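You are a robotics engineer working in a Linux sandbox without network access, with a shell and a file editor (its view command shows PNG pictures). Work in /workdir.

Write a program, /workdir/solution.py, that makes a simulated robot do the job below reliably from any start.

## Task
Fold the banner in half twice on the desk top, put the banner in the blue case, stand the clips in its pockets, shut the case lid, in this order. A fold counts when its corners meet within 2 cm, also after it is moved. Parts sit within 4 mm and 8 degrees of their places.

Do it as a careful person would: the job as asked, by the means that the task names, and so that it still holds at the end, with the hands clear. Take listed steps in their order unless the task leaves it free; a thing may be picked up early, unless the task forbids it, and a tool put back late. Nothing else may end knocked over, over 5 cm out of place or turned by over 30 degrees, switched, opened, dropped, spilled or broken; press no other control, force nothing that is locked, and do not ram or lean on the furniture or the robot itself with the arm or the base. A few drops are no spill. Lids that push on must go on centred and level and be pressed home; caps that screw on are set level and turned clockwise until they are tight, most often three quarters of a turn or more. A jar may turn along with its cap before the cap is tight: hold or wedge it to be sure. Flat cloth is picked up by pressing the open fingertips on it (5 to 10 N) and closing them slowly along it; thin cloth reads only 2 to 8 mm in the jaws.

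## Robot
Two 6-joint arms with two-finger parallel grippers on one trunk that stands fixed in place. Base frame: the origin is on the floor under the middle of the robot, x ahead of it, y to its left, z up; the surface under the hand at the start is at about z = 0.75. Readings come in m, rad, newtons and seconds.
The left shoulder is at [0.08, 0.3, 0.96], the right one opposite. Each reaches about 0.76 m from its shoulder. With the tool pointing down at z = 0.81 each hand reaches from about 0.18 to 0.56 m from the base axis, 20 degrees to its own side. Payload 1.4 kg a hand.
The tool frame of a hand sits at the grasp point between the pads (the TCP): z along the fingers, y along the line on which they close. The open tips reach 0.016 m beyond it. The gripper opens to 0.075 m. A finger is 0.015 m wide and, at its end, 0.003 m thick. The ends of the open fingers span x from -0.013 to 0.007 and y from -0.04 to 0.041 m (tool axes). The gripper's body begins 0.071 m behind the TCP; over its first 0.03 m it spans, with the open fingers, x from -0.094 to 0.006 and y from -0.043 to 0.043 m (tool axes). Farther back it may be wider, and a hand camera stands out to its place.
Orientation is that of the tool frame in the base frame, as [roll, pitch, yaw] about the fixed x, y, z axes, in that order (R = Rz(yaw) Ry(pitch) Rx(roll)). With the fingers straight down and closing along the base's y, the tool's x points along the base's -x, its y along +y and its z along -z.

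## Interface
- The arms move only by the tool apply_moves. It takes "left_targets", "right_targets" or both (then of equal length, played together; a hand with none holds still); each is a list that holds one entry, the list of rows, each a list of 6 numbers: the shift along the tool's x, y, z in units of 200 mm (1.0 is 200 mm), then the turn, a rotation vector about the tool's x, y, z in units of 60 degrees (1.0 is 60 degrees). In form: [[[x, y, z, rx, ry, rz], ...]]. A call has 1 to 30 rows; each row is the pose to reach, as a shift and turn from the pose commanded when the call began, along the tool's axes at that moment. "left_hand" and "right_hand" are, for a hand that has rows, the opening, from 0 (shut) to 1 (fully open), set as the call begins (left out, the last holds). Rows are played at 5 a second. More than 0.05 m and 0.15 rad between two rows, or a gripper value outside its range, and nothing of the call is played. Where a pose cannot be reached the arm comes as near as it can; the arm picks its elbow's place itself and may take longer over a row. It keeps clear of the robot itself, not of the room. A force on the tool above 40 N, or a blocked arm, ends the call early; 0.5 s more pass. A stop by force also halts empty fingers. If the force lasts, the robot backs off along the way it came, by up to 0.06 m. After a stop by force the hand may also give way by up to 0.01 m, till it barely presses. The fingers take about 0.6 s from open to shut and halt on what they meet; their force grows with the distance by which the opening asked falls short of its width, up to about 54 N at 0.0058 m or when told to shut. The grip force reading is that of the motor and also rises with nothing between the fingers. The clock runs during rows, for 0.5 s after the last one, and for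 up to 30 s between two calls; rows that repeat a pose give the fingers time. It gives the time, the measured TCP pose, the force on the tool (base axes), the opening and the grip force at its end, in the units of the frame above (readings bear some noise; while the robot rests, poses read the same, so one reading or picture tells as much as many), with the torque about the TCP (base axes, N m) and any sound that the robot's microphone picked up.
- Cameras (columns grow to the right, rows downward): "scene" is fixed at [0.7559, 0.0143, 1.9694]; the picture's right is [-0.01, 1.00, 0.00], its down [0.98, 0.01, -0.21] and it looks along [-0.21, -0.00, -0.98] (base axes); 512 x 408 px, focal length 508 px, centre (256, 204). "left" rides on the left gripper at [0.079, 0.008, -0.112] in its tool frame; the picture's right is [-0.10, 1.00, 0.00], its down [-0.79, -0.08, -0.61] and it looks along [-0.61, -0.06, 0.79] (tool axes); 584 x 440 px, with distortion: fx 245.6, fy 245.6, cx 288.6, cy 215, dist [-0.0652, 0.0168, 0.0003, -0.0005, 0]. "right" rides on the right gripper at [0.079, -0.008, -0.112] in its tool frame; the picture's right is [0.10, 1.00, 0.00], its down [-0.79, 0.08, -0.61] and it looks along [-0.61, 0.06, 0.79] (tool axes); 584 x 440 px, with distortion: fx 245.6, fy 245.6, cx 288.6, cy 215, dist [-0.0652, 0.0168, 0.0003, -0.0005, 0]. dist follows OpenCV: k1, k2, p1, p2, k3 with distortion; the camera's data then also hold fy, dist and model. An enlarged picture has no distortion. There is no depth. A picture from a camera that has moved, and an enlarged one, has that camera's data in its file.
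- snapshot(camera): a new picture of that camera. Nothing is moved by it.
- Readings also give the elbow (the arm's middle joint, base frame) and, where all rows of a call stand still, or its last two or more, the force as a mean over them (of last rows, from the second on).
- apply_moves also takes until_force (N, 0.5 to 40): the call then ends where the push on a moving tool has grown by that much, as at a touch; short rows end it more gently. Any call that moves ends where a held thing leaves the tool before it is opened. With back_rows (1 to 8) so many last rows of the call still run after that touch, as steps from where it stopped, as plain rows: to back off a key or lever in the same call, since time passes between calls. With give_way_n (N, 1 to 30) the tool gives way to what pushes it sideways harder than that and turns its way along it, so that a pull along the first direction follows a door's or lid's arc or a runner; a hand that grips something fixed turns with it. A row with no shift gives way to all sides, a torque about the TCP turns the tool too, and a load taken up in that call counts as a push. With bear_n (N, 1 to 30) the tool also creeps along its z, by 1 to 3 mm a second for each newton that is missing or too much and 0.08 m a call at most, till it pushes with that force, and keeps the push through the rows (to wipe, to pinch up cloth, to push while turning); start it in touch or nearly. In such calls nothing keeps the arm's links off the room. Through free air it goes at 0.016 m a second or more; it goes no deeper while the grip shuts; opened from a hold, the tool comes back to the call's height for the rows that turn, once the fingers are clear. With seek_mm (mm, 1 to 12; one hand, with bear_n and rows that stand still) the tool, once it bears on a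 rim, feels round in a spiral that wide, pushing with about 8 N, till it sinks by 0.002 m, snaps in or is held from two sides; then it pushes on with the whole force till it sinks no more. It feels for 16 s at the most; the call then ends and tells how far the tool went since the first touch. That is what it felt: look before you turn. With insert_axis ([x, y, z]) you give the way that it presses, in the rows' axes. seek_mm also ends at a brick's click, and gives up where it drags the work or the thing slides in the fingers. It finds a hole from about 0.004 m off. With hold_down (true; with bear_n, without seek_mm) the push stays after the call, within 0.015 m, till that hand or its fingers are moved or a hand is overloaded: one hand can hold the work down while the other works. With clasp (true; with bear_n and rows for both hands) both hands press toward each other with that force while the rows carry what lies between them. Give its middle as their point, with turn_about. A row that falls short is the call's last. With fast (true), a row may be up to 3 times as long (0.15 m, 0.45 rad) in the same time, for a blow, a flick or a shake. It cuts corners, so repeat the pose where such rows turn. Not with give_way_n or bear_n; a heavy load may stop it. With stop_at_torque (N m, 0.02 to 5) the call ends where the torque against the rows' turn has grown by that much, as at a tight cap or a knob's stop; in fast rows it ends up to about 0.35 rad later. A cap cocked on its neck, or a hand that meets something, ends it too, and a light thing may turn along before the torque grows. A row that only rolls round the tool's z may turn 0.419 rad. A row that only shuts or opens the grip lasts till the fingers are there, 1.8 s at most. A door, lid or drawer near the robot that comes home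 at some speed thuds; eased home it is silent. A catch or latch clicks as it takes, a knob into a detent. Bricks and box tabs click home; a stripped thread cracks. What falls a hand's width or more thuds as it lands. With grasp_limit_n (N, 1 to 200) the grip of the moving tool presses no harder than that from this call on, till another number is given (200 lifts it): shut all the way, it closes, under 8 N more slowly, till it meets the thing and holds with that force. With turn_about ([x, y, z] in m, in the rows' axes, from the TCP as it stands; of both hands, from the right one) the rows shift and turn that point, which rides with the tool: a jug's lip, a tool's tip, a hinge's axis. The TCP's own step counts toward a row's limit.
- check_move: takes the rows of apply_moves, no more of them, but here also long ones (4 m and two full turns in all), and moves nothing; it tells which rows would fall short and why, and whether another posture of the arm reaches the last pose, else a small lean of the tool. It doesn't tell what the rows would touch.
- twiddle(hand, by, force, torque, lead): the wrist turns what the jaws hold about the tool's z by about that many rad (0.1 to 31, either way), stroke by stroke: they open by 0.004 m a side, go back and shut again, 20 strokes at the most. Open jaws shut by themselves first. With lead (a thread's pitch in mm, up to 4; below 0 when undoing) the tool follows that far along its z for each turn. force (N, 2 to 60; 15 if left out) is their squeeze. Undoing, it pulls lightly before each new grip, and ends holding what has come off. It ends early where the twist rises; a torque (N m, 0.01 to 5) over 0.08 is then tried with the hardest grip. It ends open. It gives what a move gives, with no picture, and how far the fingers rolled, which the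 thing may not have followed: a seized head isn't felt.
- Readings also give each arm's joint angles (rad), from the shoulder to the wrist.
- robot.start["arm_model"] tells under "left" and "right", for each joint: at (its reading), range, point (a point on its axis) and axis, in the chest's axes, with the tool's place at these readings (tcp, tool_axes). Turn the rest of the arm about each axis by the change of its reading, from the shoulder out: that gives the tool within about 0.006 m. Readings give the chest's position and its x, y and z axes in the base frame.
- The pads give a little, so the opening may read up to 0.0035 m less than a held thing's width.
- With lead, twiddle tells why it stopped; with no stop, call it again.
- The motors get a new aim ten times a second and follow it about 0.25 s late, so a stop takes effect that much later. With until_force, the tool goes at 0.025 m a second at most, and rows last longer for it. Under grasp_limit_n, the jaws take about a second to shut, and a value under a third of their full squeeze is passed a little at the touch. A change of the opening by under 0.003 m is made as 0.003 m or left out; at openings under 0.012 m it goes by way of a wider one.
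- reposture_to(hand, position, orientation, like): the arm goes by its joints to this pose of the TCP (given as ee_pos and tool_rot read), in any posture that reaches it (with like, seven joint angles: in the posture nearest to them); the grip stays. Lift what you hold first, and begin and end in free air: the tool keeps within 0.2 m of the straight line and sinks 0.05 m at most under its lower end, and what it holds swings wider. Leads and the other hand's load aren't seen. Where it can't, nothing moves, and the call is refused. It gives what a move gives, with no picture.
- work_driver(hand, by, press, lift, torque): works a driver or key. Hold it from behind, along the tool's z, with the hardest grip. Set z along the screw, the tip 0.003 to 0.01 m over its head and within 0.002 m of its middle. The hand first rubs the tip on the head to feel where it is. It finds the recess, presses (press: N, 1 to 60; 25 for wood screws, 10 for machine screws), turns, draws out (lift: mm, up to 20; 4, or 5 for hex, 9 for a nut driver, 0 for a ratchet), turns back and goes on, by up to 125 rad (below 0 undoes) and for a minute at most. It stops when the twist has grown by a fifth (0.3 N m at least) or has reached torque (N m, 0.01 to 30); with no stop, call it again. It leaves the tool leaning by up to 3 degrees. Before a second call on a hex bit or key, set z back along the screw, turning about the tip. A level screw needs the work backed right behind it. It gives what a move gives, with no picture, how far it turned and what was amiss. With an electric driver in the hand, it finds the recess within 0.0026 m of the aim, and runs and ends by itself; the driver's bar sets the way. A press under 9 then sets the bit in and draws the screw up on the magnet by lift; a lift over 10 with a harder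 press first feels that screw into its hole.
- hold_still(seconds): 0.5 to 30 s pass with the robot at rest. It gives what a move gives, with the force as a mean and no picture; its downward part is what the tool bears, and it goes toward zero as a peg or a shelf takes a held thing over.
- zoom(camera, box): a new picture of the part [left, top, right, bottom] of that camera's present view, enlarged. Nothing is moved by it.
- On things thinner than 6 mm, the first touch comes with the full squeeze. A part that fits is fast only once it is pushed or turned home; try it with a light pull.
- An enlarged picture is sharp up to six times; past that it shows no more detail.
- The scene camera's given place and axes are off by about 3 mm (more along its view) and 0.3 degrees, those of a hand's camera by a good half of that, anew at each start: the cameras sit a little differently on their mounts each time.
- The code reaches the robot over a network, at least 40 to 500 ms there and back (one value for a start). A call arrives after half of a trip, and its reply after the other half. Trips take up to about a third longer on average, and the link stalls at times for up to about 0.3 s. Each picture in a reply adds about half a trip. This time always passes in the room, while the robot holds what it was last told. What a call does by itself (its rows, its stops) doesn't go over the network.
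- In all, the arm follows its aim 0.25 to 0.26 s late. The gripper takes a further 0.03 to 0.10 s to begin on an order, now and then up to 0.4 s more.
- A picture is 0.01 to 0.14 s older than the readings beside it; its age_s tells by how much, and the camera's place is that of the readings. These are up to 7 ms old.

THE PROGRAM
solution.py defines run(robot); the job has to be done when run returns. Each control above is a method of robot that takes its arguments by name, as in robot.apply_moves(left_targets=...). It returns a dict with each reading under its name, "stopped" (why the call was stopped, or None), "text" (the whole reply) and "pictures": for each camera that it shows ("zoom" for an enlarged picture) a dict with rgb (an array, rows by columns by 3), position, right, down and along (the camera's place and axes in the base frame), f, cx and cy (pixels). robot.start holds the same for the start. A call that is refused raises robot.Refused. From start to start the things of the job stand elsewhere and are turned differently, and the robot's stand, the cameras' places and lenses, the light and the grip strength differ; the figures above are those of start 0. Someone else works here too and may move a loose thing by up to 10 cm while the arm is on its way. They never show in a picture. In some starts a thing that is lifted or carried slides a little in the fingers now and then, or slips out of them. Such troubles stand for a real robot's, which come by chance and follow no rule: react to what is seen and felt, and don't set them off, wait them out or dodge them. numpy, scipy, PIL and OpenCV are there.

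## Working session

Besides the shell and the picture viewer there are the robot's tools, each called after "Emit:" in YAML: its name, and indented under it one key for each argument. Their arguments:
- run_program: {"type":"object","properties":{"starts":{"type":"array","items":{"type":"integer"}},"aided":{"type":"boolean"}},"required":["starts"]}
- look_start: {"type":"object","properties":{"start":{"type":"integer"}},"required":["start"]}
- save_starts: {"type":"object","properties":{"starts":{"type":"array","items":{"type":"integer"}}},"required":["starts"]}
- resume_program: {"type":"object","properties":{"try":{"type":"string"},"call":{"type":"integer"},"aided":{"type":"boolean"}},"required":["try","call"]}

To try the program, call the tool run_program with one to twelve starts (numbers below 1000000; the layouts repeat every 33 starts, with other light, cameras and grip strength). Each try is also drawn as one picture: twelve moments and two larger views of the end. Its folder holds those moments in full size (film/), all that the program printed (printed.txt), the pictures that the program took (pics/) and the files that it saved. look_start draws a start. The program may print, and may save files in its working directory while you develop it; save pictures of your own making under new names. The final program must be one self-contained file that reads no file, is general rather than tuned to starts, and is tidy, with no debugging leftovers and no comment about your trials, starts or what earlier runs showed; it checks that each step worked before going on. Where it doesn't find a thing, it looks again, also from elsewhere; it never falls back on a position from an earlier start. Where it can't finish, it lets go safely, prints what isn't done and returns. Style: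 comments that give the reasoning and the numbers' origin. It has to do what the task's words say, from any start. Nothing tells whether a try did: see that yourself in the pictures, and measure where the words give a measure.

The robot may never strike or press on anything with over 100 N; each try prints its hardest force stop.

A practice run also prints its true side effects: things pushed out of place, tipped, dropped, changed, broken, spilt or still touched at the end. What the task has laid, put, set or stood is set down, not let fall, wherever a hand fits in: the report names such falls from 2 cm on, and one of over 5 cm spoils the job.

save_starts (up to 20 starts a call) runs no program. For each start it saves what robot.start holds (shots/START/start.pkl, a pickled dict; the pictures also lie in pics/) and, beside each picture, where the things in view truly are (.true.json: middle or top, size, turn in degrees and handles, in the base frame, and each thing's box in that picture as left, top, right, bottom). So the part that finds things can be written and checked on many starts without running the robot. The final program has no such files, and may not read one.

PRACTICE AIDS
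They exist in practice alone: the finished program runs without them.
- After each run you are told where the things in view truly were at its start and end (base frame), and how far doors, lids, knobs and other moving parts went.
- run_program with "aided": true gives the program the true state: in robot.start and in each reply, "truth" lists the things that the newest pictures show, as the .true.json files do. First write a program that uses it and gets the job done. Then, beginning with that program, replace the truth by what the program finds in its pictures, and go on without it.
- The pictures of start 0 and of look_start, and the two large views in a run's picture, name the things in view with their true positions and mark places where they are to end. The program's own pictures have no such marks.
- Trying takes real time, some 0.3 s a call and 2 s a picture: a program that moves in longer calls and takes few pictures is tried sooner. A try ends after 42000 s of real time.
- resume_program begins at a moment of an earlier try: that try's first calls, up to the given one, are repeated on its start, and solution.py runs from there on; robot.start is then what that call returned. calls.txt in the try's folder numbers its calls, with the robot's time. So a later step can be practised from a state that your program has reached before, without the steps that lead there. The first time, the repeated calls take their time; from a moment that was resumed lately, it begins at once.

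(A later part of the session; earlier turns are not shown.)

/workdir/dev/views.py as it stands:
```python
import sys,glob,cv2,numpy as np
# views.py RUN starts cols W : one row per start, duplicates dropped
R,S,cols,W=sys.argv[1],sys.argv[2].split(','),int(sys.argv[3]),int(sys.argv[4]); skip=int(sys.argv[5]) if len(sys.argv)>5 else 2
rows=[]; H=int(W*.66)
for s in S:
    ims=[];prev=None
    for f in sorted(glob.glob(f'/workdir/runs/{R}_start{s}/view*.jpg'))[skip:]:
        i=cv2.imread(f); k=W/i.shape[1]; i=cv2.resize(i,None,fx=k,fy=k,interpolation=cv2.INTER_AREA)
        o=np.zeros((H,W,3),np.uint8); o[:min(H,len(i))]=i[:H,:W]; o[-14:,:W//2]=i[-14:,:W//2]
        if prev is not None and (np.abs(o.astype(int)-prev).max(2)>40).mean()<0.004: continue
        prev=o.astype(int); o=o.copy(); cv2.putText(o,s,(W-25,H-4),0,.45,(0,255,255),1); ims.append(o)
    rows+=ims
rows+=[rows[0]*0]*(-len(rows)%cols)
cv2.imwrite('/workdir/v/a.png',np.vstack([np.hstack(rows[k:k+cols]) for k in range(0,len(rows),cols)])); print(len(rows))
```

Emit:
run_program:
  starts: [0,1,2,4,5,6,7,11,13,16,22,24]
  aided: true

```text
start 0: the program ran to its end; ended at 675 s after 409 calls; force stops 0; side effects: none; picture: runs/031_start0/film.png
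truly, at the start (base frame, m): banner middle [0.558, 0.104, 0.769], its own corners [[0.41, 0.13, 0.774], [0.492, 0.093, 0.751], [0.665, 0.091, 0.751], [0.648, 0.201, 0.751]], 28% lying open; desk top top [0.535, 0.01, 0.75], turned -90.0 degrees; banner case top [0.466, -0.315, 0.754], turned -90.0 degrees; orange banner clip middle [0.506, 0.49, 0.765], turned -175.0 degrees; orange banner clip middle [0.563, 0.251, 0.765], turned 34.0 degrees; orange banner clip middle [0.606, 0.327, 0.765], turned -106.0 degrees; orange banner clip middle [0.433, 0.323, 0.765], turned -97.0 degrees; case lid middle [0.601, -0.315, 0.924], turned to 105.0 degrees (shut 0.0, open 105.0); blue case middle [0.435, -0.315, 0.772], turned -90.0 degrees
truly, at the end (base frame, m): desk top top [0.535, 0.01, 0.75], turned -90.0 degrees; banner case top [0.466, -0.316, 0.754], turned -90.0 degrees; orange banner clip middle [0.339, -0.404, 0.769], turned -90.0 degrees; case lid middle [0.434, -0.315, 0.797], turned to -0.0 degrees (shut 0.0, open 105.0); blue case middle [0.436, -0.315, 0.772], turned -90.0 degrees
truly, parts that move: case lid turns from 0 (shut) to 105 (open) degrees: 105 at the start, -0 to 105 on the way, -0 at the end; right cable flap turns from 0 (shut) to 100 (open) degrees: -0 at the start, -0 to -0 on the way, -0 at the end

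start 1: the program ran to its end; ended at 721 s after 541 calls; force stops 0; side effects: banner is still touched; picture: runs/031_start1/film.png
truly, at the start (base frame, m): banner middle [0.502, 0.054, 0.767], its own corners [[0.371, 0.095, 0.752], [0.44, 0.039, 0.752], [0.577, 0.075, 0.751], [0.599, 0.141, 0.752]], 26% lying open; desk top top [0.535, 0.01, 0.75], turned -90.0 degrees; banner case top [0.466, -0.315, 0.754], turned -90.0 degrees; orange banner clip middle [0.315, 0.32, 0.765], turned 0.0 degrees; orange banner clip middle [0.495, 0.275, 0.765], turned 41.0 degrees; orange banner clip middle [0.507, 0.459, 0.765], turned 25.0 degrees; orange banner clip middle [0.372, 0.443, 0.765], turned -131.0 degrees; case lid middle [0.601, -0.315, 0.924], turned to 105.0 degrees (shut 0.0, open 105.0); blue case middle [0.435, -0.315, 0.772], turned -90.0 degrees
truly, at the end (base frame, m): banner middle [0.459, 0.165, 0.752], its own corners [[0.59, 0.004, 0.788], [0.36, -0.05, 0.75], [0.313, 0.361, 0.75], [0.528, 0.361, 0.76]], 84% lying open; desk top top [0.535, 0.01, 0.75], turned -90.0 degrees; banner case top [0.466, -0.315, 0.754], turned -90.0 degrees; orange banner clip middle [0.42, 0.481, 0.765], turned 27.0 degrees; orange banner clip middle [0.507, 0.459, 0.765], turned 25.0 degrees; orange banner clip middle [0.372, 0.443, 0.765], turned -131.0 degrees; case lid middle [0.601, -0.315, 0.924], turned to 105.0 degrees (shut 0.0, open 105.0); blue case middle [0.435, -0.315, 0.772], turned -90.0 degrees
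truly, parts that move: case lid turns from 0 (shut) to 105 (open) degrees: 105 at the start, 105 to 105 on the way, 105 at the end; right cable flap turns from 0 (shut) to 100 (open) degrees: -0 at the start, -0 to -0 on the way, -0 at the end

start 2: the program ran to its end; ended at 724 s after 416 calls; force stops 1, the hardest at 40 N; side effects: none; picture: runs/031_start2/film.png
truly, at the start (base frame, m): banner middle [0.403, 0.177, 0.772], its own corners [[0.264, 0.204, 0.766], [0.35, 0.17, 0.751], [0.477, 0.211, 0.751], [0.357, 0.166, 0.805]], 22% lying open; desk top top [0.485, 0.06, 0.75], turned -90.0 degrees; banner case top [0.416, -0.265, 0.754], turned -90.0 degrees; orange banner clip middle [0.333, 0.458, 0.765], turned 155.0 degrees; orange banner clip middle [0.248, 0.49, 0.765], turned 132.0 degrees; orange banner clip middle [0.393, 0.419, 0.765], turned -73.0 degrees; orange banner clip middle [0.65, 0.471, 0.765], turned 80.0 degrees; case lid middle [0.551, -0.265, 0.924], turned to 105.0 degrees (shut 0.0, open 105.0); blue case middle [0.385, -0.265, 0.772], turned -90.0 degrees; sheet of paper middle [0.37, 0.872, 0.75], its own corners [[0.483, 1.015, 0.75], [0.273, 1.026, 0.75], [0.257, 0.729, 0.75], [0.467, 0.718, 0.75]], 100% lying open; sheet of paper middle [0.455, 0.903, 0.751], its own corners [[0.61, 0.809, 0.75], [0.596, 1.018, 0.75], [0.3, 0.997, 0.751], [0.314, 0.788, 0.751]], 100% lying open
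truly, at the end (base frame, m): banner middle [0.382, 0.194, 0.751], its own corners [[0.474, -0.006, 0.756], [0.26, -0.001, 0.762], [0.239, 0.401, 0.751], [0.478, 0.363, 0.751]], 86% lying open; desk top top [0.485, 0.06, 0.75], turned -90.0 degrees; banner case top [0.416, -0.265, 0.754], turned -90.0 degrees; orange banner clip middle [0.333, 0.458, 0.765], turned 155.0 degrees; orange banner clip middle [0.248, 0.49, 0.765], turned 132.0 degrees; orange banner clip middle [0.295, 0.516, 0.765], turned -140.0 degrees; orange banner clip middle [0.65, 0.471, 0.765], turned 80.0 degrees; case lid middle [0.551, -0.265, 0.924], turned to 105.0 degrees (shut 0.0, open 105.0); blue case middle [0.385, -0.265, 0.772], turned -90.0 degrees; place card middle [0.3, -0.79, 0.751], turned -85.0 degrees
truly, parts that move: case lid turns from 0 (shut) to 105 (open) degrees: 105 at the start, 105 to 105 on the way, 105 at the end; right cable flap turns from 0 (shut) to 100 (open) degrees: -0 at the start, -0 to -0 on the way, -0 at the end

start 4: the program ran to its end; ended at 721 s after 511 calls; force stops 0; side effects: banner is still touched; picture: runs/031_start4/film.png
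truly, at the start (base frame, m): banner middle [0.518, 0.002, 0.77], its own corners [[0.384, 0.037, 0.776], [0.457, -0.007, 0.75], [0.636, -0.019, 0.751], [0.621, 0.103, 0.752]], 25% lying open; desk top top [0.585, -0.14, 0.75], turned -90.0 degrees; banner case top [0.516, -0.465, 0.754], turned -90.0 degrees; orange banner clip middle [0.538, 0.104, 0.765], turned 60.0 degrees; orange banner clip middle [0.405, 0.137, 0.765], turned 7.0 degrees; orange banner clip middle [0.371, 0.272, 0.765], turned 7.0 degrees; orange banner clip middle [0.447, 0.213, 0.765], turned -106.0 degrees; case lid middle [0.651, -0.465, 0.924], turned to 105.0 degrees (shut 0.0, open 105.0); blue case middle [0.485, -0.465, 0.772], turned -90.0 degrees; sheet of paper middle [0.47, 0.672, 0.75], its own corners [[0.583, 0.815, 0.75], [0.373, 0.826, 0.75], [0.357, 0.529, 0.75], [0.567, 0.518, 0.75]], 100% lying open; sheet of paper middle [0.555, 0.703, 0.751], its own corners [[0.71, 0.609, 0.75], [0.696, 0.818, 0.75], [0.4, 0.797, 0.751], [0.414, 0.588, 0.751]], 100% lying open
truly, at the end (base frame, m): banner middle [0.571, -0.011, 0.756], its own corners [[0.583, -0.219, 0.786], [0.465, -0.091, 0.758], [0.587, 0.238, 0.765], [0.431, 0.074, 0.762]], 42% lying open; desk top top [0.585, -0.14, 0.75], turned -90.0 degrees; banner case top [0.516, -0.465, 0.754], turned -90.0 degrees; orange banner clip middle [0.538, 0.313, 0.765], turned 9.0 degrees; orange banner clip middle [0.371, 0.272, 0.765], turned 7.0 degrees; orange banner clip middle [0.444, 0.307, 0.765], turned -178.0 degrees; case lid middle [0.651, -0.465, 0.924], turned to 105.0 degrees (shut 0.0, open 105.0); blue case middle [0.485, -0.465, 0.772], turned -90.0 degrees; right cable flap middle [0.892, 0.101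, 0.752], turned to -0.0 degrees (shut 0.0, open 100.0); table sign middle [0.989, 0.33, 0.804], turned 113.0 degrees; power bank middle [0.904, 0.491, 0.917], turned 47.0 degrees
truly, parts that move: case lid turns from 0 (shut) to 105 (open) degrees: 105 at the start, 105 to 105 on the way, 105 at the end; right cable flap turns from 0 (shut) to 100 (open) degrees: -0 at the start, -0 to -0 on the way, -0 at the end

start 5: the program ran to its end; ended at 720 s after 422 calls; force stops 0; side effects: banner is still touched; picture: runs/031_start5/film.png
truly, at the start (base frame, m): banner middle [0.571, -0.041, 0.766], its own corners [[0.43, -0.028, 0.779], [0.504, -0.056, 0.752], [0.67, -0.058, 0.751], [0.693, 0.071, 0.751]], 32% lying open; desk top top [0.585, -0.14, 0.75], turned -90.0 degrees; banner case top [0.516, -0.465, 0.754], turned -90.0 degrees; orange banner clip middle [0.542, 0.171, 0.765], turned -94.0 degrees; orange banner clip middle [0.361, 0.077, 0.765], turned 74.0 degrees; orange banner clip middle [0.729, 0.115, 0.765], turned -40.0 degrees; orange banner clip middle [0.405, 0.329, 0.765], turned 99.0 degrees; case lid middle [0.651, -0.465, 0.924], turned to 105.0 degrees (shut 0.0, open 105.0); blue case middle [0.485, -0.465, 0.772], turned -90.0 degrees; sheet of paper middle [0.47, 0.672, 0.75], its own corners [[0.583, 0.815, 0.75], [0.373, 0.826, 0.75], [0.357, 0.529, 0.75], [0.567, 0.518, 0.75]], 100% lying open
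truly, at the end (base frame, m): banner middle [0.434, -0.172, 1.041], its own corners [[0.414, -0.131, 1.269], [0.417, -0.149, 1.01], [0.448, -0.153, 0.805], [0.397, -0.18, 0.927]], 9% lying open; desk top top [0.585, -0.14, 0.75], turned -90.0 degrees; banner case top [0.516, -0.465, 0.754], turned -90.0 degrees; orange banner clip middle [0.545, 0.322, 0.765], turned 3.0 degrees; orange banner clip middle [0.478, 0.326, 0.765], turned -176.0 degrees; orange banner clip middle [0.729, 0.115, 0.765], turned -40.0 degrees; orange banner clip middle [0.406, 0.33, 0.765], turned 99.0 degrees; case lid middle [0.651, -0.465, 0.924], turned to 105.0 degrees (shut 0.0, open 105.0); blue case middle [0.485, -0.465, 0.772], turned -90.0 degrees
truly, parts that move: case lid turns from 0 (shut) to 105 (open) degrees: 105 at the start, 105 to 105 on the way, 105 at the end; right cable flap turns from 0 (shut) to 100 (open) degrees: -0 at the start, -0 to -0 on the way, -0 at the end

start 6: the program ran to its end; ended at 720 s after 431 calls; force stops 0; side effects: none; picture: runs/031_start6/film.png
truly, at the start (base frame, m): banner middle [0.586, 0.134, 0.766], its own corners [[0.461, 0.215, 0.751], [0.523, 0.143, 0.752], [0.676, 0.11, 0.751], [0.687, 0.161, 0.754]], 29% lying open; desk top top [0.535, 0.06, 0.75], turned -90.0 degrees; banner case top [0.466, -0.265, 0.754], turned -90.0 degrees; orange banner clip middle [0.454, 0.322, 0.765], turned 140.0 degrees; orange banner clip middle [0.333, 0.47, 0.765], turned 138.0 degrees; orange banner clip middle [0.721, 0.351, 0.765], turned -114.0 degrees; orange banner clip middle [0.581, 0.269, 0.765], turned 169.0 degrees; case lid middle [0.601, -0.265, 0.924], turned to 105.0 degrees (shut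 0.0, open 105.0); blue case middle [0.435, -0.265, 0.772], turned -90.0 degrees
truly, at the end (base frame, m): banner middle [0.479, -0.258, 0.758], its own corners [[0.397, -0.169, 0.755], [0.424, -0.146, 0.755], [0.42, -0.152, 0.755], [0.418, -0.169, 0.755]], 28% lying open; desk top top [0.535, 0.06, 0.75], turned -90.0 degrees; banner case top [0.466, -0.265, 0.754], turned -90.0 degrees; orange banner clip middle [0.338, -0.296, 0.769], turned 90.0 degrees; orange banner clip middle [0.338, -0.356, 0.769], turned 90.0 degrees; orange banner clip middle [0.339, -0.176, 0.769], turned -90.0 degrees; orange banner clip middle [0.338, -0.236, 0.769], turned -91.0 degrees; case lid middle [0.601, -0.265, 0.924], turned to 105.0 degrees (shut 0.0, open 105.0); blue case middle [0.435, -0.265, 0.772], turned -90.0 degrees
truly, parts that move: case lid turns from 0 (shut) to 105 (open) degrees: 105 at the start, 105 to 105 on the way, 105 at the end; right cable flap turns from 0 (shut) to 100 (open) degrees: -0 at the start, -0 to -0 on the way, -0 at the end

start 7: the program ran to its end; ended at 720 s after 448 calls; force stops 0; side effects: banner is still touched; picture: runs/031_start7/film.png
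truly, at the start (base frame, m): banner middle [0.59, 0.12, 0.768], its own corners [[0.455, 0.172, 0.764], [0.521, 0.113, 0.752], [0.703, 0.124, 0.751], [0.7, 0.203, 0.751]], 29% lying open; desk top top [0.535, 0.01, 0.75], turned -90.0 degrees; banner case top [0.466, -0.315, 0.754], turned -90.0 degrees; orange banner clip middle [0.304, 0.394, 0.765], turned 3.0 degrees; orange banner clip middle [0.606, 0.417, 0.765], turned -67.0 degrees; orange banner clip middle [0.298, 0.315, 0.765], turned -77.0 degrees; orange banner clip middle [0.426, 0.386, 0.765], turned 152.0 degrees; case lid middle [0.601, -0.315, 0.924], turned to 105.0 degrees (shut 0.0, open 105.0); blue case middle [0.435, -0.315, 0.772], turned -90.0 degrees
truly, at the end (base frame, m): banner middle [0.372, -0.142, 0.8], its own corners [[0.428, -0.047, 0.751], [0.299, 0.026, 0.751], [0.364, -0.166, 0.751], [0.382, -0.305, 0.944]], 34% lying open; desk top top [0.535, 0.01, 0.75], turned -90.0 degrees; banner case top [0.466, -0.315, 0.754], turned -90.0 degrees; orange banner clip middle [0.304, 0.467, 0.765], turned 37.0 degrees; orange banner clip middle [0.606, 0.417, 0.765], turned -67.0 degrees; orange banner clip middle [0.374, 0.471, 0.765], turned 30.0 degrees; orange banner clip middle [0.446, 0.475, 0.765], turned -154.0 degrees; case lid middle [0.601, -0.315, 0.924], turned to 105.0 degrees (shut 0.0, open 105.0); blue case middle [0.435, -0.315, 0.772], turned -90.0 degrees
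truly, parts that move: case lid turns from 0 (shut) to 105 (open) degrees: 105 at the start, 105 to 105 on the way, 105 at the end; right cable flap turns from 0 (shut) to 100 (open) degrees: -0 at the start, -0 to -0 on the way, -0 at the end

start 11: the program ran to its end; ended at 721 s after 545 calls; force stops 0; side effects: banner is still touched; picture: runs/031_start11/film.png
truly, at the start (base frame, m): banner middle [0.515, 0.154, 0.77], its own corners [[0.374, 0.198, 0.764], [0.46, 0.148, 0.75], [0.581, 0.185, 0.751], [0.543, 0.134, 0.765]], 23% lying open; desk top top [0.485, 0.06, 0.75], turned -90.0 degrees; banner case top [0.416, -0.265, 0.754], turned -90.0 degrees; orange banner clip middle [0.251, 0.35, 0.765], turned 163.0 degrees; orange banner clip middle [0.482, 0.289, 0.765], turned -169.0 degrees; orange banner clip middle [0.567, 0.352, 0.765], turned -169.0 degrees; orange banner clip middle [0.224, 0.464, 0.765], turned 79.0 degrees; case lid middle [0.551, -0.265, 0.924], turned to 105.0 degrees (shut 0.0, open 105.0); blue case middle [0.385, -0.265, 0.772], turned -90.0 degrees; sheet of paper middle [0.37, 0.872, 0.75], its own corners [[0.483, 1.015, 0.75], [0.273, 1.026, 0.75], [0.257, 0.729, 0.75], [0.467, 0.718, 0.75]], 100% lying open; sheet of paper middle [0.455, 0.903, 0.751], its own corners [[0.61, 0.809, 0.75], [0.596, 1.018, 0.75], [0.3, 0.997, 0.751], [0.314, 0.788, 0.751]], 100% lying open
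truly, at the end (base frame, m): banner middle [0.249, 0.205, 0.958], its own corners [[0.227, -0.012, 1.03], [0.248, 0.017, 0.809], [0.248, 0.425, 0.864], [0.246, 0.397, 1.004]], 13% lying open; desk top top [0.485, 0.06, 0.75], turned -90.0 degrees; banner case top [0.416, -0.265, 0.754], turned -90.0 degrees; orange banner clip middle [0.278, 0.507, 0.765], turned 140.0 degrees; orange banner clip middle [0.367, 0.513, 0.765], turned -141.0 degrees; orange banner clip middle [0.451, 0.507, 0.765], turned -149.0 degrees; orange banner clip middle [0.224, 0.464, 0.765], turned 79.0 degrees; case lid middle [0.551, -0.265, 0.924], turned to 105.0 degrees (shut 0.0, open 105.0); blue case middle [0.385, -0.265, 0.772], turned -90.0 degrees
truly, parts that move: case lid turns from 0 (shut) to 105 (open) degrees: 105 at the start, 105 to 105 on the way, 105 at the end; right cable flap turns from 0 (shut) to 100 (open) degrees: -0 at the start, -0 to -0 on the way, -0 at the end

start 13: the program ran to its end; ended at 721 s after 448 calls; force stops 0; side effects: banner clip3 is still touched; picture: runs/031_start13/film.png
truly, at the start (base frame, m): banner middle [0.577, 0.269, 0.772], its own corners [[0.463, 0.358, 0.768], [0.511, 0.295, 0.751], [0.641, 0.271, 0.751], [0.55, 0.27, 0.801]], 23% lying open; desk top top [0.535, 0.21, 0.75], turned -90.0 degrees; banner case top [0.466, -0.115, 0.754], turned -90.0 degrees; orange banner clip middle [0.415, 0.672, 0.765], turned 101.0 degrees; orange banner clip middle [0.465, 0.528, 0.765], turned 62.0 degrees; orange banner clip middle [0.305, 0.642, 0.765], turned 136.0 degrees; orange banner clip middle [0.424, 0.595, 0.765], turned -1.0 degrees; case lid middle [0.601, -0.115, 0.924], turned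 to 105.0 degrees (shut 0.0, open 105.0); blue case middle [0.435, -0.115, 0.772], turned -90.0 degrees; place card middle [0.35, -0.64, 0.751], turned -85.0 degrees
truly, at the end (base frame, m): banner middle [0.422, 0.342, 0.752], its own corners [[0.504, 0.138, 0.763], [0.285, 0.138, 0.751], [0.291, 0.551, 0.756], [0.476, 0.518, 0.755]], 84% lying open; desk top top [0.535, 0.21, 0.75], turned -90.0 degrees; banner case top [0.466, -0.115, 0.754], turned -90.0 degrees; orange banner clip middle [0.338, -0.146, 0.769], turned -90.0 degrees; orange banner clip middle [0.554, 0.672, 0.765], turned 37.0 degrees; orange banner clip middle [0.338, -0.206, 0.769], turned -90.0 degrees; orange banner clip middle [0.342, -0.088, 0.776], turned -91.0 degrees; case lid middle [0.601, -0.115, 0.924], turned to 105.0 degrees (shut 0.0, open 105.0); blue case middle [0.435, -0.115, 0.772], turned -90.0 degrees
truly, parts that move: case lid turns from 0 (shut) to 105 (open) degrees: 105 at the start, 105 to 105 on the way, 105 at the end; right cable flap turns from 0 (shut) to 100 (open) degrees: -0 at the start, -0 to -0 on the way, -0 at the end

start 16: the program ran to its end; ended at 616 s after 415 calls; force stops 0; side effects: none; picture: runs/031_start16/film.png
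truly, at the start (base frame, m): banner middle [0.549, -0.15, 0.768], its own corners [[0.43, -0.039, 0.76], [0.481, -0.119, 0.752], [0.619, -0.169, 0.751], [0.628, -0.154, 0.779]], 30% lying open; desk top top [0.535, -0.19, 0.75], turned -90.0 degrees; banner case top [0.466, -0.515, 0.754], turned -90.0 degrees; orange banner clip middle [0.374, 0.218, 0.765], turned 79.0 degrees; orange banner clip middle [0.294, 0.238, 0.765], turned 21.0 degrees; orange banner clip middle [0.278, 0.095, 0.765], turned -92.0 degrees; orange banner clip middle [0.437, 0.115, 0.765], turned 17.0 degrees; case lid middle [0.601, -0.515, 0.924], turned to 105.0 degrees (shut 0.0, open 105.0); blue case middle [0.435, -0.515, 0.772], turned -90.0 degrees; sheet of paper middle [0.42, 0.622, 0.75], its own corners [[0.533, 0.765, 0.75], [0.323, 0.776, 0.75], [0.307, 0.479, 0.75], [0.517, 0.468, 0.75]], 100% lying open; sheet of paper middle [0.505, 0.653, 0.751], its own corners [[0.66, 0.559, 0.75], [0.646, 0.768, 0.75], [0.35, 0.747, 0.751], [0.364, 0.538, 0.751]], 100% lying open; wipes canister middle [0.795, 0.492, 0.963], turned 57.0 degrees
truly, at the end (base frame, m): desk top top [0.535, -0.19, 0.75], turned -90.0 degrees; banner case top [0.466, -0.515, 0.754], turned -90.0 degrees; orange banner clip middle [0.341, -0.604, 0.769], turned 90.0 degrees; case lid middle [0.434, -0.515, 0.797], turned to -0.0 degrees (shut 0.0, open 105.0); blue case middle [0.436, -0.515, 0.772], turned -90.0 degrees; sheet of paper middle [0.42, 0.622, 0.75], its own corners [[0.533, 0.765, 0.75], [0.323, 0.776, 0.75], [0.307, 0.479, 0.75], [0.517, 0.468, 0.75]], 100% lying open
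truly, parts that move: case lid turns from 0 (shut) to 105 (open) degrees: 105 at the start, -0 to 105 on the way, -0 at the end; right cable flap turns from 0 (shut) to 100 (open) degrees: -0 at the start, -0 to -0 on the way, -0 at the end

start 22: the program ran to its end; ended at 720 s after 482 calls; force stops 0; side effects: banner is still touched; picture: runs/031_start22/film.png
truly, at the start (base frame, m): banner middle [0.576, 0.241, 0.776], its own corners [[0.449, 0.252, 0.764], [0.527, 0.222, 0.751], [0.679, 0.235, 0.751], [0.529, 0.251, 0.796]], 20% lying open; desk top top [0.585, 0.11, 0.75], turned -90.0 degrees; banner case top [0.516, -0.215, 0.754], turned -90.0 degrees; orange banner clip middle [0.548, 0.368, 0.765], turned -28.0 degrees; orange banner clip middle [0.51, 0.431, 0.765], turned 24.0 degrees; orange banner clip middle [0.391, 0.423, 0.765], turned 112.0 degrees; orange banner clip middle [0.683, 0.386, 0.765], turned 155.0 degrees; case lid middle [0.651, -0.215, 0.924], turned to 105.0 degrees (shut 0.0, open 105.0); blue case middle [0.485, -0.215, 0.772], turned -90.0 degrees; sheet of paper middle [0.47, 0.922, 0.75], its own corners [[0.583, 1.065, 0.75], [0.373, 1.076, 0.75], [0.357, 0.779, 0.75], [0.567, 0.768, 0.75]], 100% lying open
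truly, at the end (base frame, m): banner middle [0.353, 0.405, 0.92], its own corners [[0.319, 0.398, 1.085], [0.383, 0.426, 1.021], [0.384, 0.369, 0.751], [0.29, 0.449, 0.769]], 11% lying open; desk top top [0.585, 0.11, 0.75], turned -90.0 degrees; banner case top [0.517, -0.476, 0.754], turned -166.0 degrees; orange banner clip middle [0.509, 0.568, 0.765], turned 31.0 degrees; orange banner clip middle [0.429, 0.566, 0.765], turned 37.0 degrees; orange banner clip middle [0.36, 0.563, 0.765], turned -138.0 degrees; orange banner clip middle [0.584, 0.561, 0.765], turned -153.0 degrees; case lid middle [0.539, -0.564, 0.929], turned to 85.6 degrees (shut 0.0, open 105.0); place card middle [0.4, -0.74, 0.751], turned -85.0 degrees; blue case middle [0.51, -0.446, 0.772], turned -166.0 degrees
truly, parts that move: case lid turns from 0 (shut) to 105 (open) degrees: 105 at the start, 85.6 to 105 on the way, 85.6 at the end; right cable flap turns from 0 (shut) to 100 (open) degrees: -0 at the start, -0 to -0 on the way, -0 at the end

start 24: the program ran to its end; ended at 721 s after 507 calls; force stops 0; side effects: banner is still touched; picture: runs/031_start24/film.png
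truly, at the start (base frame, m): banner middle [0.439, 0.193, 0.768], its own corners [[0.354, 0.311, 0.776], [0.39, 0.231, 0.752], [0.498, 0.137, 0.751], [0.498, 0.192, 0.751]], 26% lying open; desk top top [0.485, 0.16, 0.75], turned -90.0 degrees; banner case top [0.416, -0.165, 0.754], turned -90.0 degrees; orange banner clip middle [0.589, 0.512, 0.765], turned 33.0 degrees; orange banner clip middle [0.233, 0.399, 0.765], turned -40.0 degrees; orange banner clip middle [0.422, 0.415, 0.765], turned -89.0 degrees; orange banner clip middle [0.348, 0.501, 0.765], turned 169.0 degrees; case lid middle [0.551, -0.165, 0.924], turned to 105.0 degrees (shut 0.0, open 105.0); blue case middle [0.385, -0.165, 0.772], turned -90.0 degrees; place card middle [0.3, -0.69, 0.751], turned -85.0 degrees; right cable flap middle [0.792, 0.401, 0.752], turned to -0.0 degrees (shut 0.0, open 100.0)
truly, at the end (base frame, m): banner middle [0.239, 0.236, 0.941], its own corners [[0.237, 0.028, 1.008], [0.252, 0.05, 0.804], [0.228, 0.448, 0.823], [0.213, 0.418, 1.025]], 12% lying open; desk top top [0.485, 0.16, 0.75], turned -90.0 degrees; banner case top [0.416, -0.165, 0.754], turned -90.0 degrees; orange banner clip middle [0.452, 0.618, 0.765], turned 41.0 degrees; orange banner clip middle [0.244, 0.616, 0.765], turned -29.0 degrees; orange banner clip middle [0.385, 0.621, 0.765], turned -134.0 degrees; orange banner clip middle [0.319, 0.619, 0.765], turned -128.0 degrees; case lid middle [0.551, -0.165, 0.924], turned to 105.0 degrees (shut 0.0, open 105.0); blue case middle [0.385, -0.165, 0.772], turned -90.0 degrees
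truly, parts that move: case lid turns from 0 (shut) to 105 (open) degrees: 105 at the start, 105 to 105 on the way, 105 at the end; right cable flap turns from 0 (shut) to 100 (open) degrees: -0 at the start, -0 to -0 on the way, -0 at the end
```

```bash
cd /workdir; for n in 0 16 6; do echo "== $n"; grep -E "ROUND|sheet|TRUE|FOLD|upper|STOW|hung|still|down|plan|Error|Trouble|DONE|lifted|over" runs/031_start$n/log.txt | sed 's/|[0-9]*\]/]/' | cut -c1-170; done
```

```text
== 0
[84.0] sheet [422,130] -1.57 w 0 d [0,0,0,0,0] ext [179,281] corners [('4', 71), ('4', 71)] A 0.032
[84.0] ROUND diagonal False
[166.2] upper left striped left 0.23
[224.3] sheet [329,119] 0.1 w 416 d [294,294,291,288,282] ext [298,419] corners [('3', 90), ('3', 90)] A 0.117
[224.3]   TRUE 0:[-3,210,1] 3:[0,-205,1] 1:[272,168,23] 2:[274,-208,5]
[224.3] ROUND turn True
[271.6] sheet [305,140] -0.04 w 414 d [255,255,258,257,257] ext [262,420] corners [('2', 94), ('4', 89)] A 0.106
[271.6]   TRUE 1:[-6,208,1] 2:[0,-201,13] 0:[215,215,4] 3:[218,-197,3]
[287.9] plan [('[462,343]', 90, 0), ('[445,-68]', 89, 0)] [333,134]
[292.8]    hung [[12,221,-101],[1,201,-123],[-7,-201,-137],[10,-191,-138]] span 376
[295.9]    still [[12,221,-100],[2,201,-122],[-6,-201,-136],[10,-191,-137]] span 376
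[300.5]    down [[-111,219,-10],[-134,206,-10],[-128,-203,-8],[-123,-194,-10]] span 375
[309.1] sheet [328,142] 0.01 w 425 d [143,142,143,143,146] ext [152,423] corners [('15', 90), ('3', 92)] A 0.059
[309.1] FOLD1 true 28 top-bottom l,r ['[24,14,0]', '[-5,-10,2]'] [[18,214,1],[-6,200,1],[-3,-208,3],[3,-198,1]]
[309.1] plan left [383,143] 0 0 [375,147] -1.3 0.3
[331.0]    hung1 [[-11,-21,-200],[-23,-35,-181],[10,-59,-187],[17,-18,-205]] gap 0.002
[344.0] sheet [406,149] -1.44 w 167 d [197,206,209,208,195] ext [210,167] corners [('3', 88), ('11', 98)] A 0.031
[344.0] FOLD2 true 49 [[-7,-44,16],[-5,-52,1],[8,-89,1],[-14,-46,1]]
[344.0] STOW ('[432,-55]', 0)
[357.6]    lifted [[19,-31,-25],[18,-33,-25],[15,-34,-25],[19,-32,-25]] [25,34,49,6]
[365.1]    over [[28,-69,-20],[27,-69,-22],[23,-69,-22],[28,-69,-21]] [31,38,49,10]
[373.3] STOWED x [-50,120] y [-70,119]
[373.3] FOLD3 true 57 [[443,-191,51],[430,-191,24],[392,-191,25],[438,-191,43]]
[373.3] STOW RESULT True
[656.9] lid down shift [-1,-3,-2] err [0,0,0] gap 0.0361 [0.4, -0.1, 0.8] [('case lid', 2.6, [0.434, -0.315, 0.803]), ('blue case', None, [0.436, -0.315, 0.772])]
[674.7] ALL DONE
== 16
[60.6] sheet [452,-129] 0.28 w 178 d [72,132,149,183,187] ext [204,264] corners [('3', 70), ('0', 149)] A 0.035
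[60.6] ROUND diagonal False
[189.2] upper left striped right 0.0
[239.3] sheet [356,-87] 0.31 w 410 d [293,273,245,232,197] ext [299,409] corners [('2', 95), ('5', 94)] A 0.096
[239.3]   TRUE 1:[11,204,1] 2:[23,-205,12] 0:[300,173,13] 3:[163,-183,2]
[239.3] ROUND turn True
[279.7] sheet [302,-40] 0.03 w 410 d [258,258,255,249,246] ext [265,414] corners [('4', 92), ('7', 91)] A 0.101
[279.7]   TRUE 0:[13,206,1] 3:[24,-200,11] 1:[232,201,2] 2:[227,-204,15]
[293.4] plan [('[446,166]', -90, 0), ('[458,-233]', 96, 0)] [328,-36]
[297.4]    hung [[12,204,-124],[32,200,-124],[30,-202,-127],[23,-199,-129]] span 368
[301.1]    still [[12,203,-127],[29,199,-127],[30,-203,-125],[22,-201,-126]] span 370
[305.2]    down [[-120,203,-10],[-114,207,-10],[-90,-206,-10],[-97,-200,1]] span 366
[312.4] sheet [327,-42] 0.01 w 415 d [146,146,144,148,148] ext [155,412] corners [('4', 93), ('10', 90)] A 0.058
[312.4] FOLD1 true 14 top-bottom l,r ['[6,3,0]', '[-8,6,10]'] [[13,207,1],[19,210,1],[29,-202,1],[22,-196,11]]
[312.4] plan right [384,-42] 1 0 [369,6] -1.3 0.3
[330.6]    hung1 [[-5,38,-214],[5,45,-218],[12,46,-215],[17,-9,-194]] gap 0.0024
[341.4] sheet [413,15] -1.64 w 141 d [195,209,217,222,225] ext [227,164] corners [('3', 91), ('7', 95)] A 0.032
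[341.4] FOLD2 true 71 [[3,-59,1],[16,-38,1],[4,-35,1],[69,-62,10]]
[341.4] STOW ('[399,-201]', 0)
[353.1]    lifted [[19,-44,-25],[20,-46,-25],[21,-45,-25],[18,-51,-24]] [23,12,70,67]
[360.2]    over [[25,-89,-24],[25,-88,-23],[28,-88,-24],[24,-92,-25]] [9,27,58,36]
[367.6] STOWED x [-38,119] y [-87,122]
[367.6] FOLD3 true 58 [[408,-392,16],[414,-391,20],[441,-391,15],[396,-427,5]]
[367.6] STOW RESULT True
[602.1] lid down shift [0,5,0] err [-1,-5,4] gap 0.06 [-5.8, 0.0, 4.8] [('case lid', 1.9, [0.434, -0.515, 0.801]), ('blue case', None, [0.436, -0.515, 0.772])]
[615.5] ALL DONE
== 6
[67.1] sheet [503,144] 0.5 w 188 d [112,127,144,132,172] ext [180,281] corners [('10', 70), ('6', 135)] A 0.034
[67.1] ROUND diagonal False
[205.1] upper right striped left 0.0
[262.6] sheet [327,173] -0.11 w 417 d [284,288,292,298,297] ext [301,420] corners [('0', 93), ('4', 92)] A 0.117
[262.6]   TRUE 1:[1,204,1] 2:[3,-208,5] 0:[285,199,18] 3:[278,-179,13]
[262.6] ROUND turn True
[306.6] sheet [303,184] -0.08 w 418 d [238,239,239,245,260] ext [264,418] corners [('3', 91), ('12', 90)] A 0.1
[306.6]   TRUE 0:[-1,202,1] 3:[9,-203,9] 1:[183,198,2] 2:[224,-213,3]
[306.6] ROUND turn False
[350.7] sheet [306,172] -0.06 w 417 d [243,249,256,260,258] ext [265,430] corners [('0', 92), ('1', 92)] A 0.103
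[350.7]   TRUE 1:[2,204,1] 2:[0,-212,2] 0:[213,211,16] 3:[222,-191,6]
[350.7] ROUND turn True
[396.3] sheet [300,186] -0.06 w 420 d [236,239,243,252,260] ext [264,420] corners [('8', 88), ('6', 91)] A 0.101
[396.3]   TRUE 0:[7,200,1] 3:[4,-208,6] 1:[188,189,2] 2:[223,-216,5]
[412.0] plan [('[461,380]', 85, 0), ('[436,-33]', 87, 0)] [332,162]
[416.7]    hung [[4,205,-127],[25,201,-128],[9,-208,-139],[-5,-202,-135]] span 378
[420.7]    still [[5,205,-127],[28,202,-128],[16,-206,-137],[-2,-201,-134]] span 376
[425.1]    down [[-113,202,-12],[-71,201,-12],[-129,-209,-12],[-128,-200,-6]] span 379
[433.3] sheet [329,169] -0.04 w 419 d [142,150,146,147,146] ext [154,420] corners [('9', 89), ('5', 89)] A 0.06
[433.3] FOLD1 true 42 top-bottom l,r ['[42,2,0]', '[1,10,6]'] [[4,196,1],[46,198,1],[4,-214,1],[5,-204,7]]
[433.3] plan left [386,167] -2 0 [374,174] -1.3 0.3
[453.6]    hung1 [[-4,-16,-199],[0,25,-209],[12,-6,-208],[20,-14,-189]] gap 0.0024
[466.2] sheet [415,195] -1.6 w 159 d [205,207,219,227,214] ext [229,166] corners [('14', 94), ('22', 86)] A 0.033
[466.2] FOLD2 true 44 [[24,-74,1],[3,-51,1],[20,-57,1],[45,-64,1]]
[466.2] STOW ('[409,-18]', 0)
[479.9]    lifted [[17,-31,-25],[20,-28,-25],[19,-29,-25],[19,-32,-25]] [40,18,26,17]
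[486.8]    over [[24,-67,-25],[27,-65,-25],[26,-65,-25],[26,-67,-25]] [35,5,17,21]
[495.2] STOWED x [-36,118] y [-106,118]
[495.2] FOLD3 true 35 [[397,-169,5],[424,-146,5],[420,-152,5],[418,-169,5]]
[495.2] STOW RESULT True
```

```bash
cd /workdir; python3 dev/views.py 031 0,16,6,1,2,4 9 212 0
```

```text
117
```

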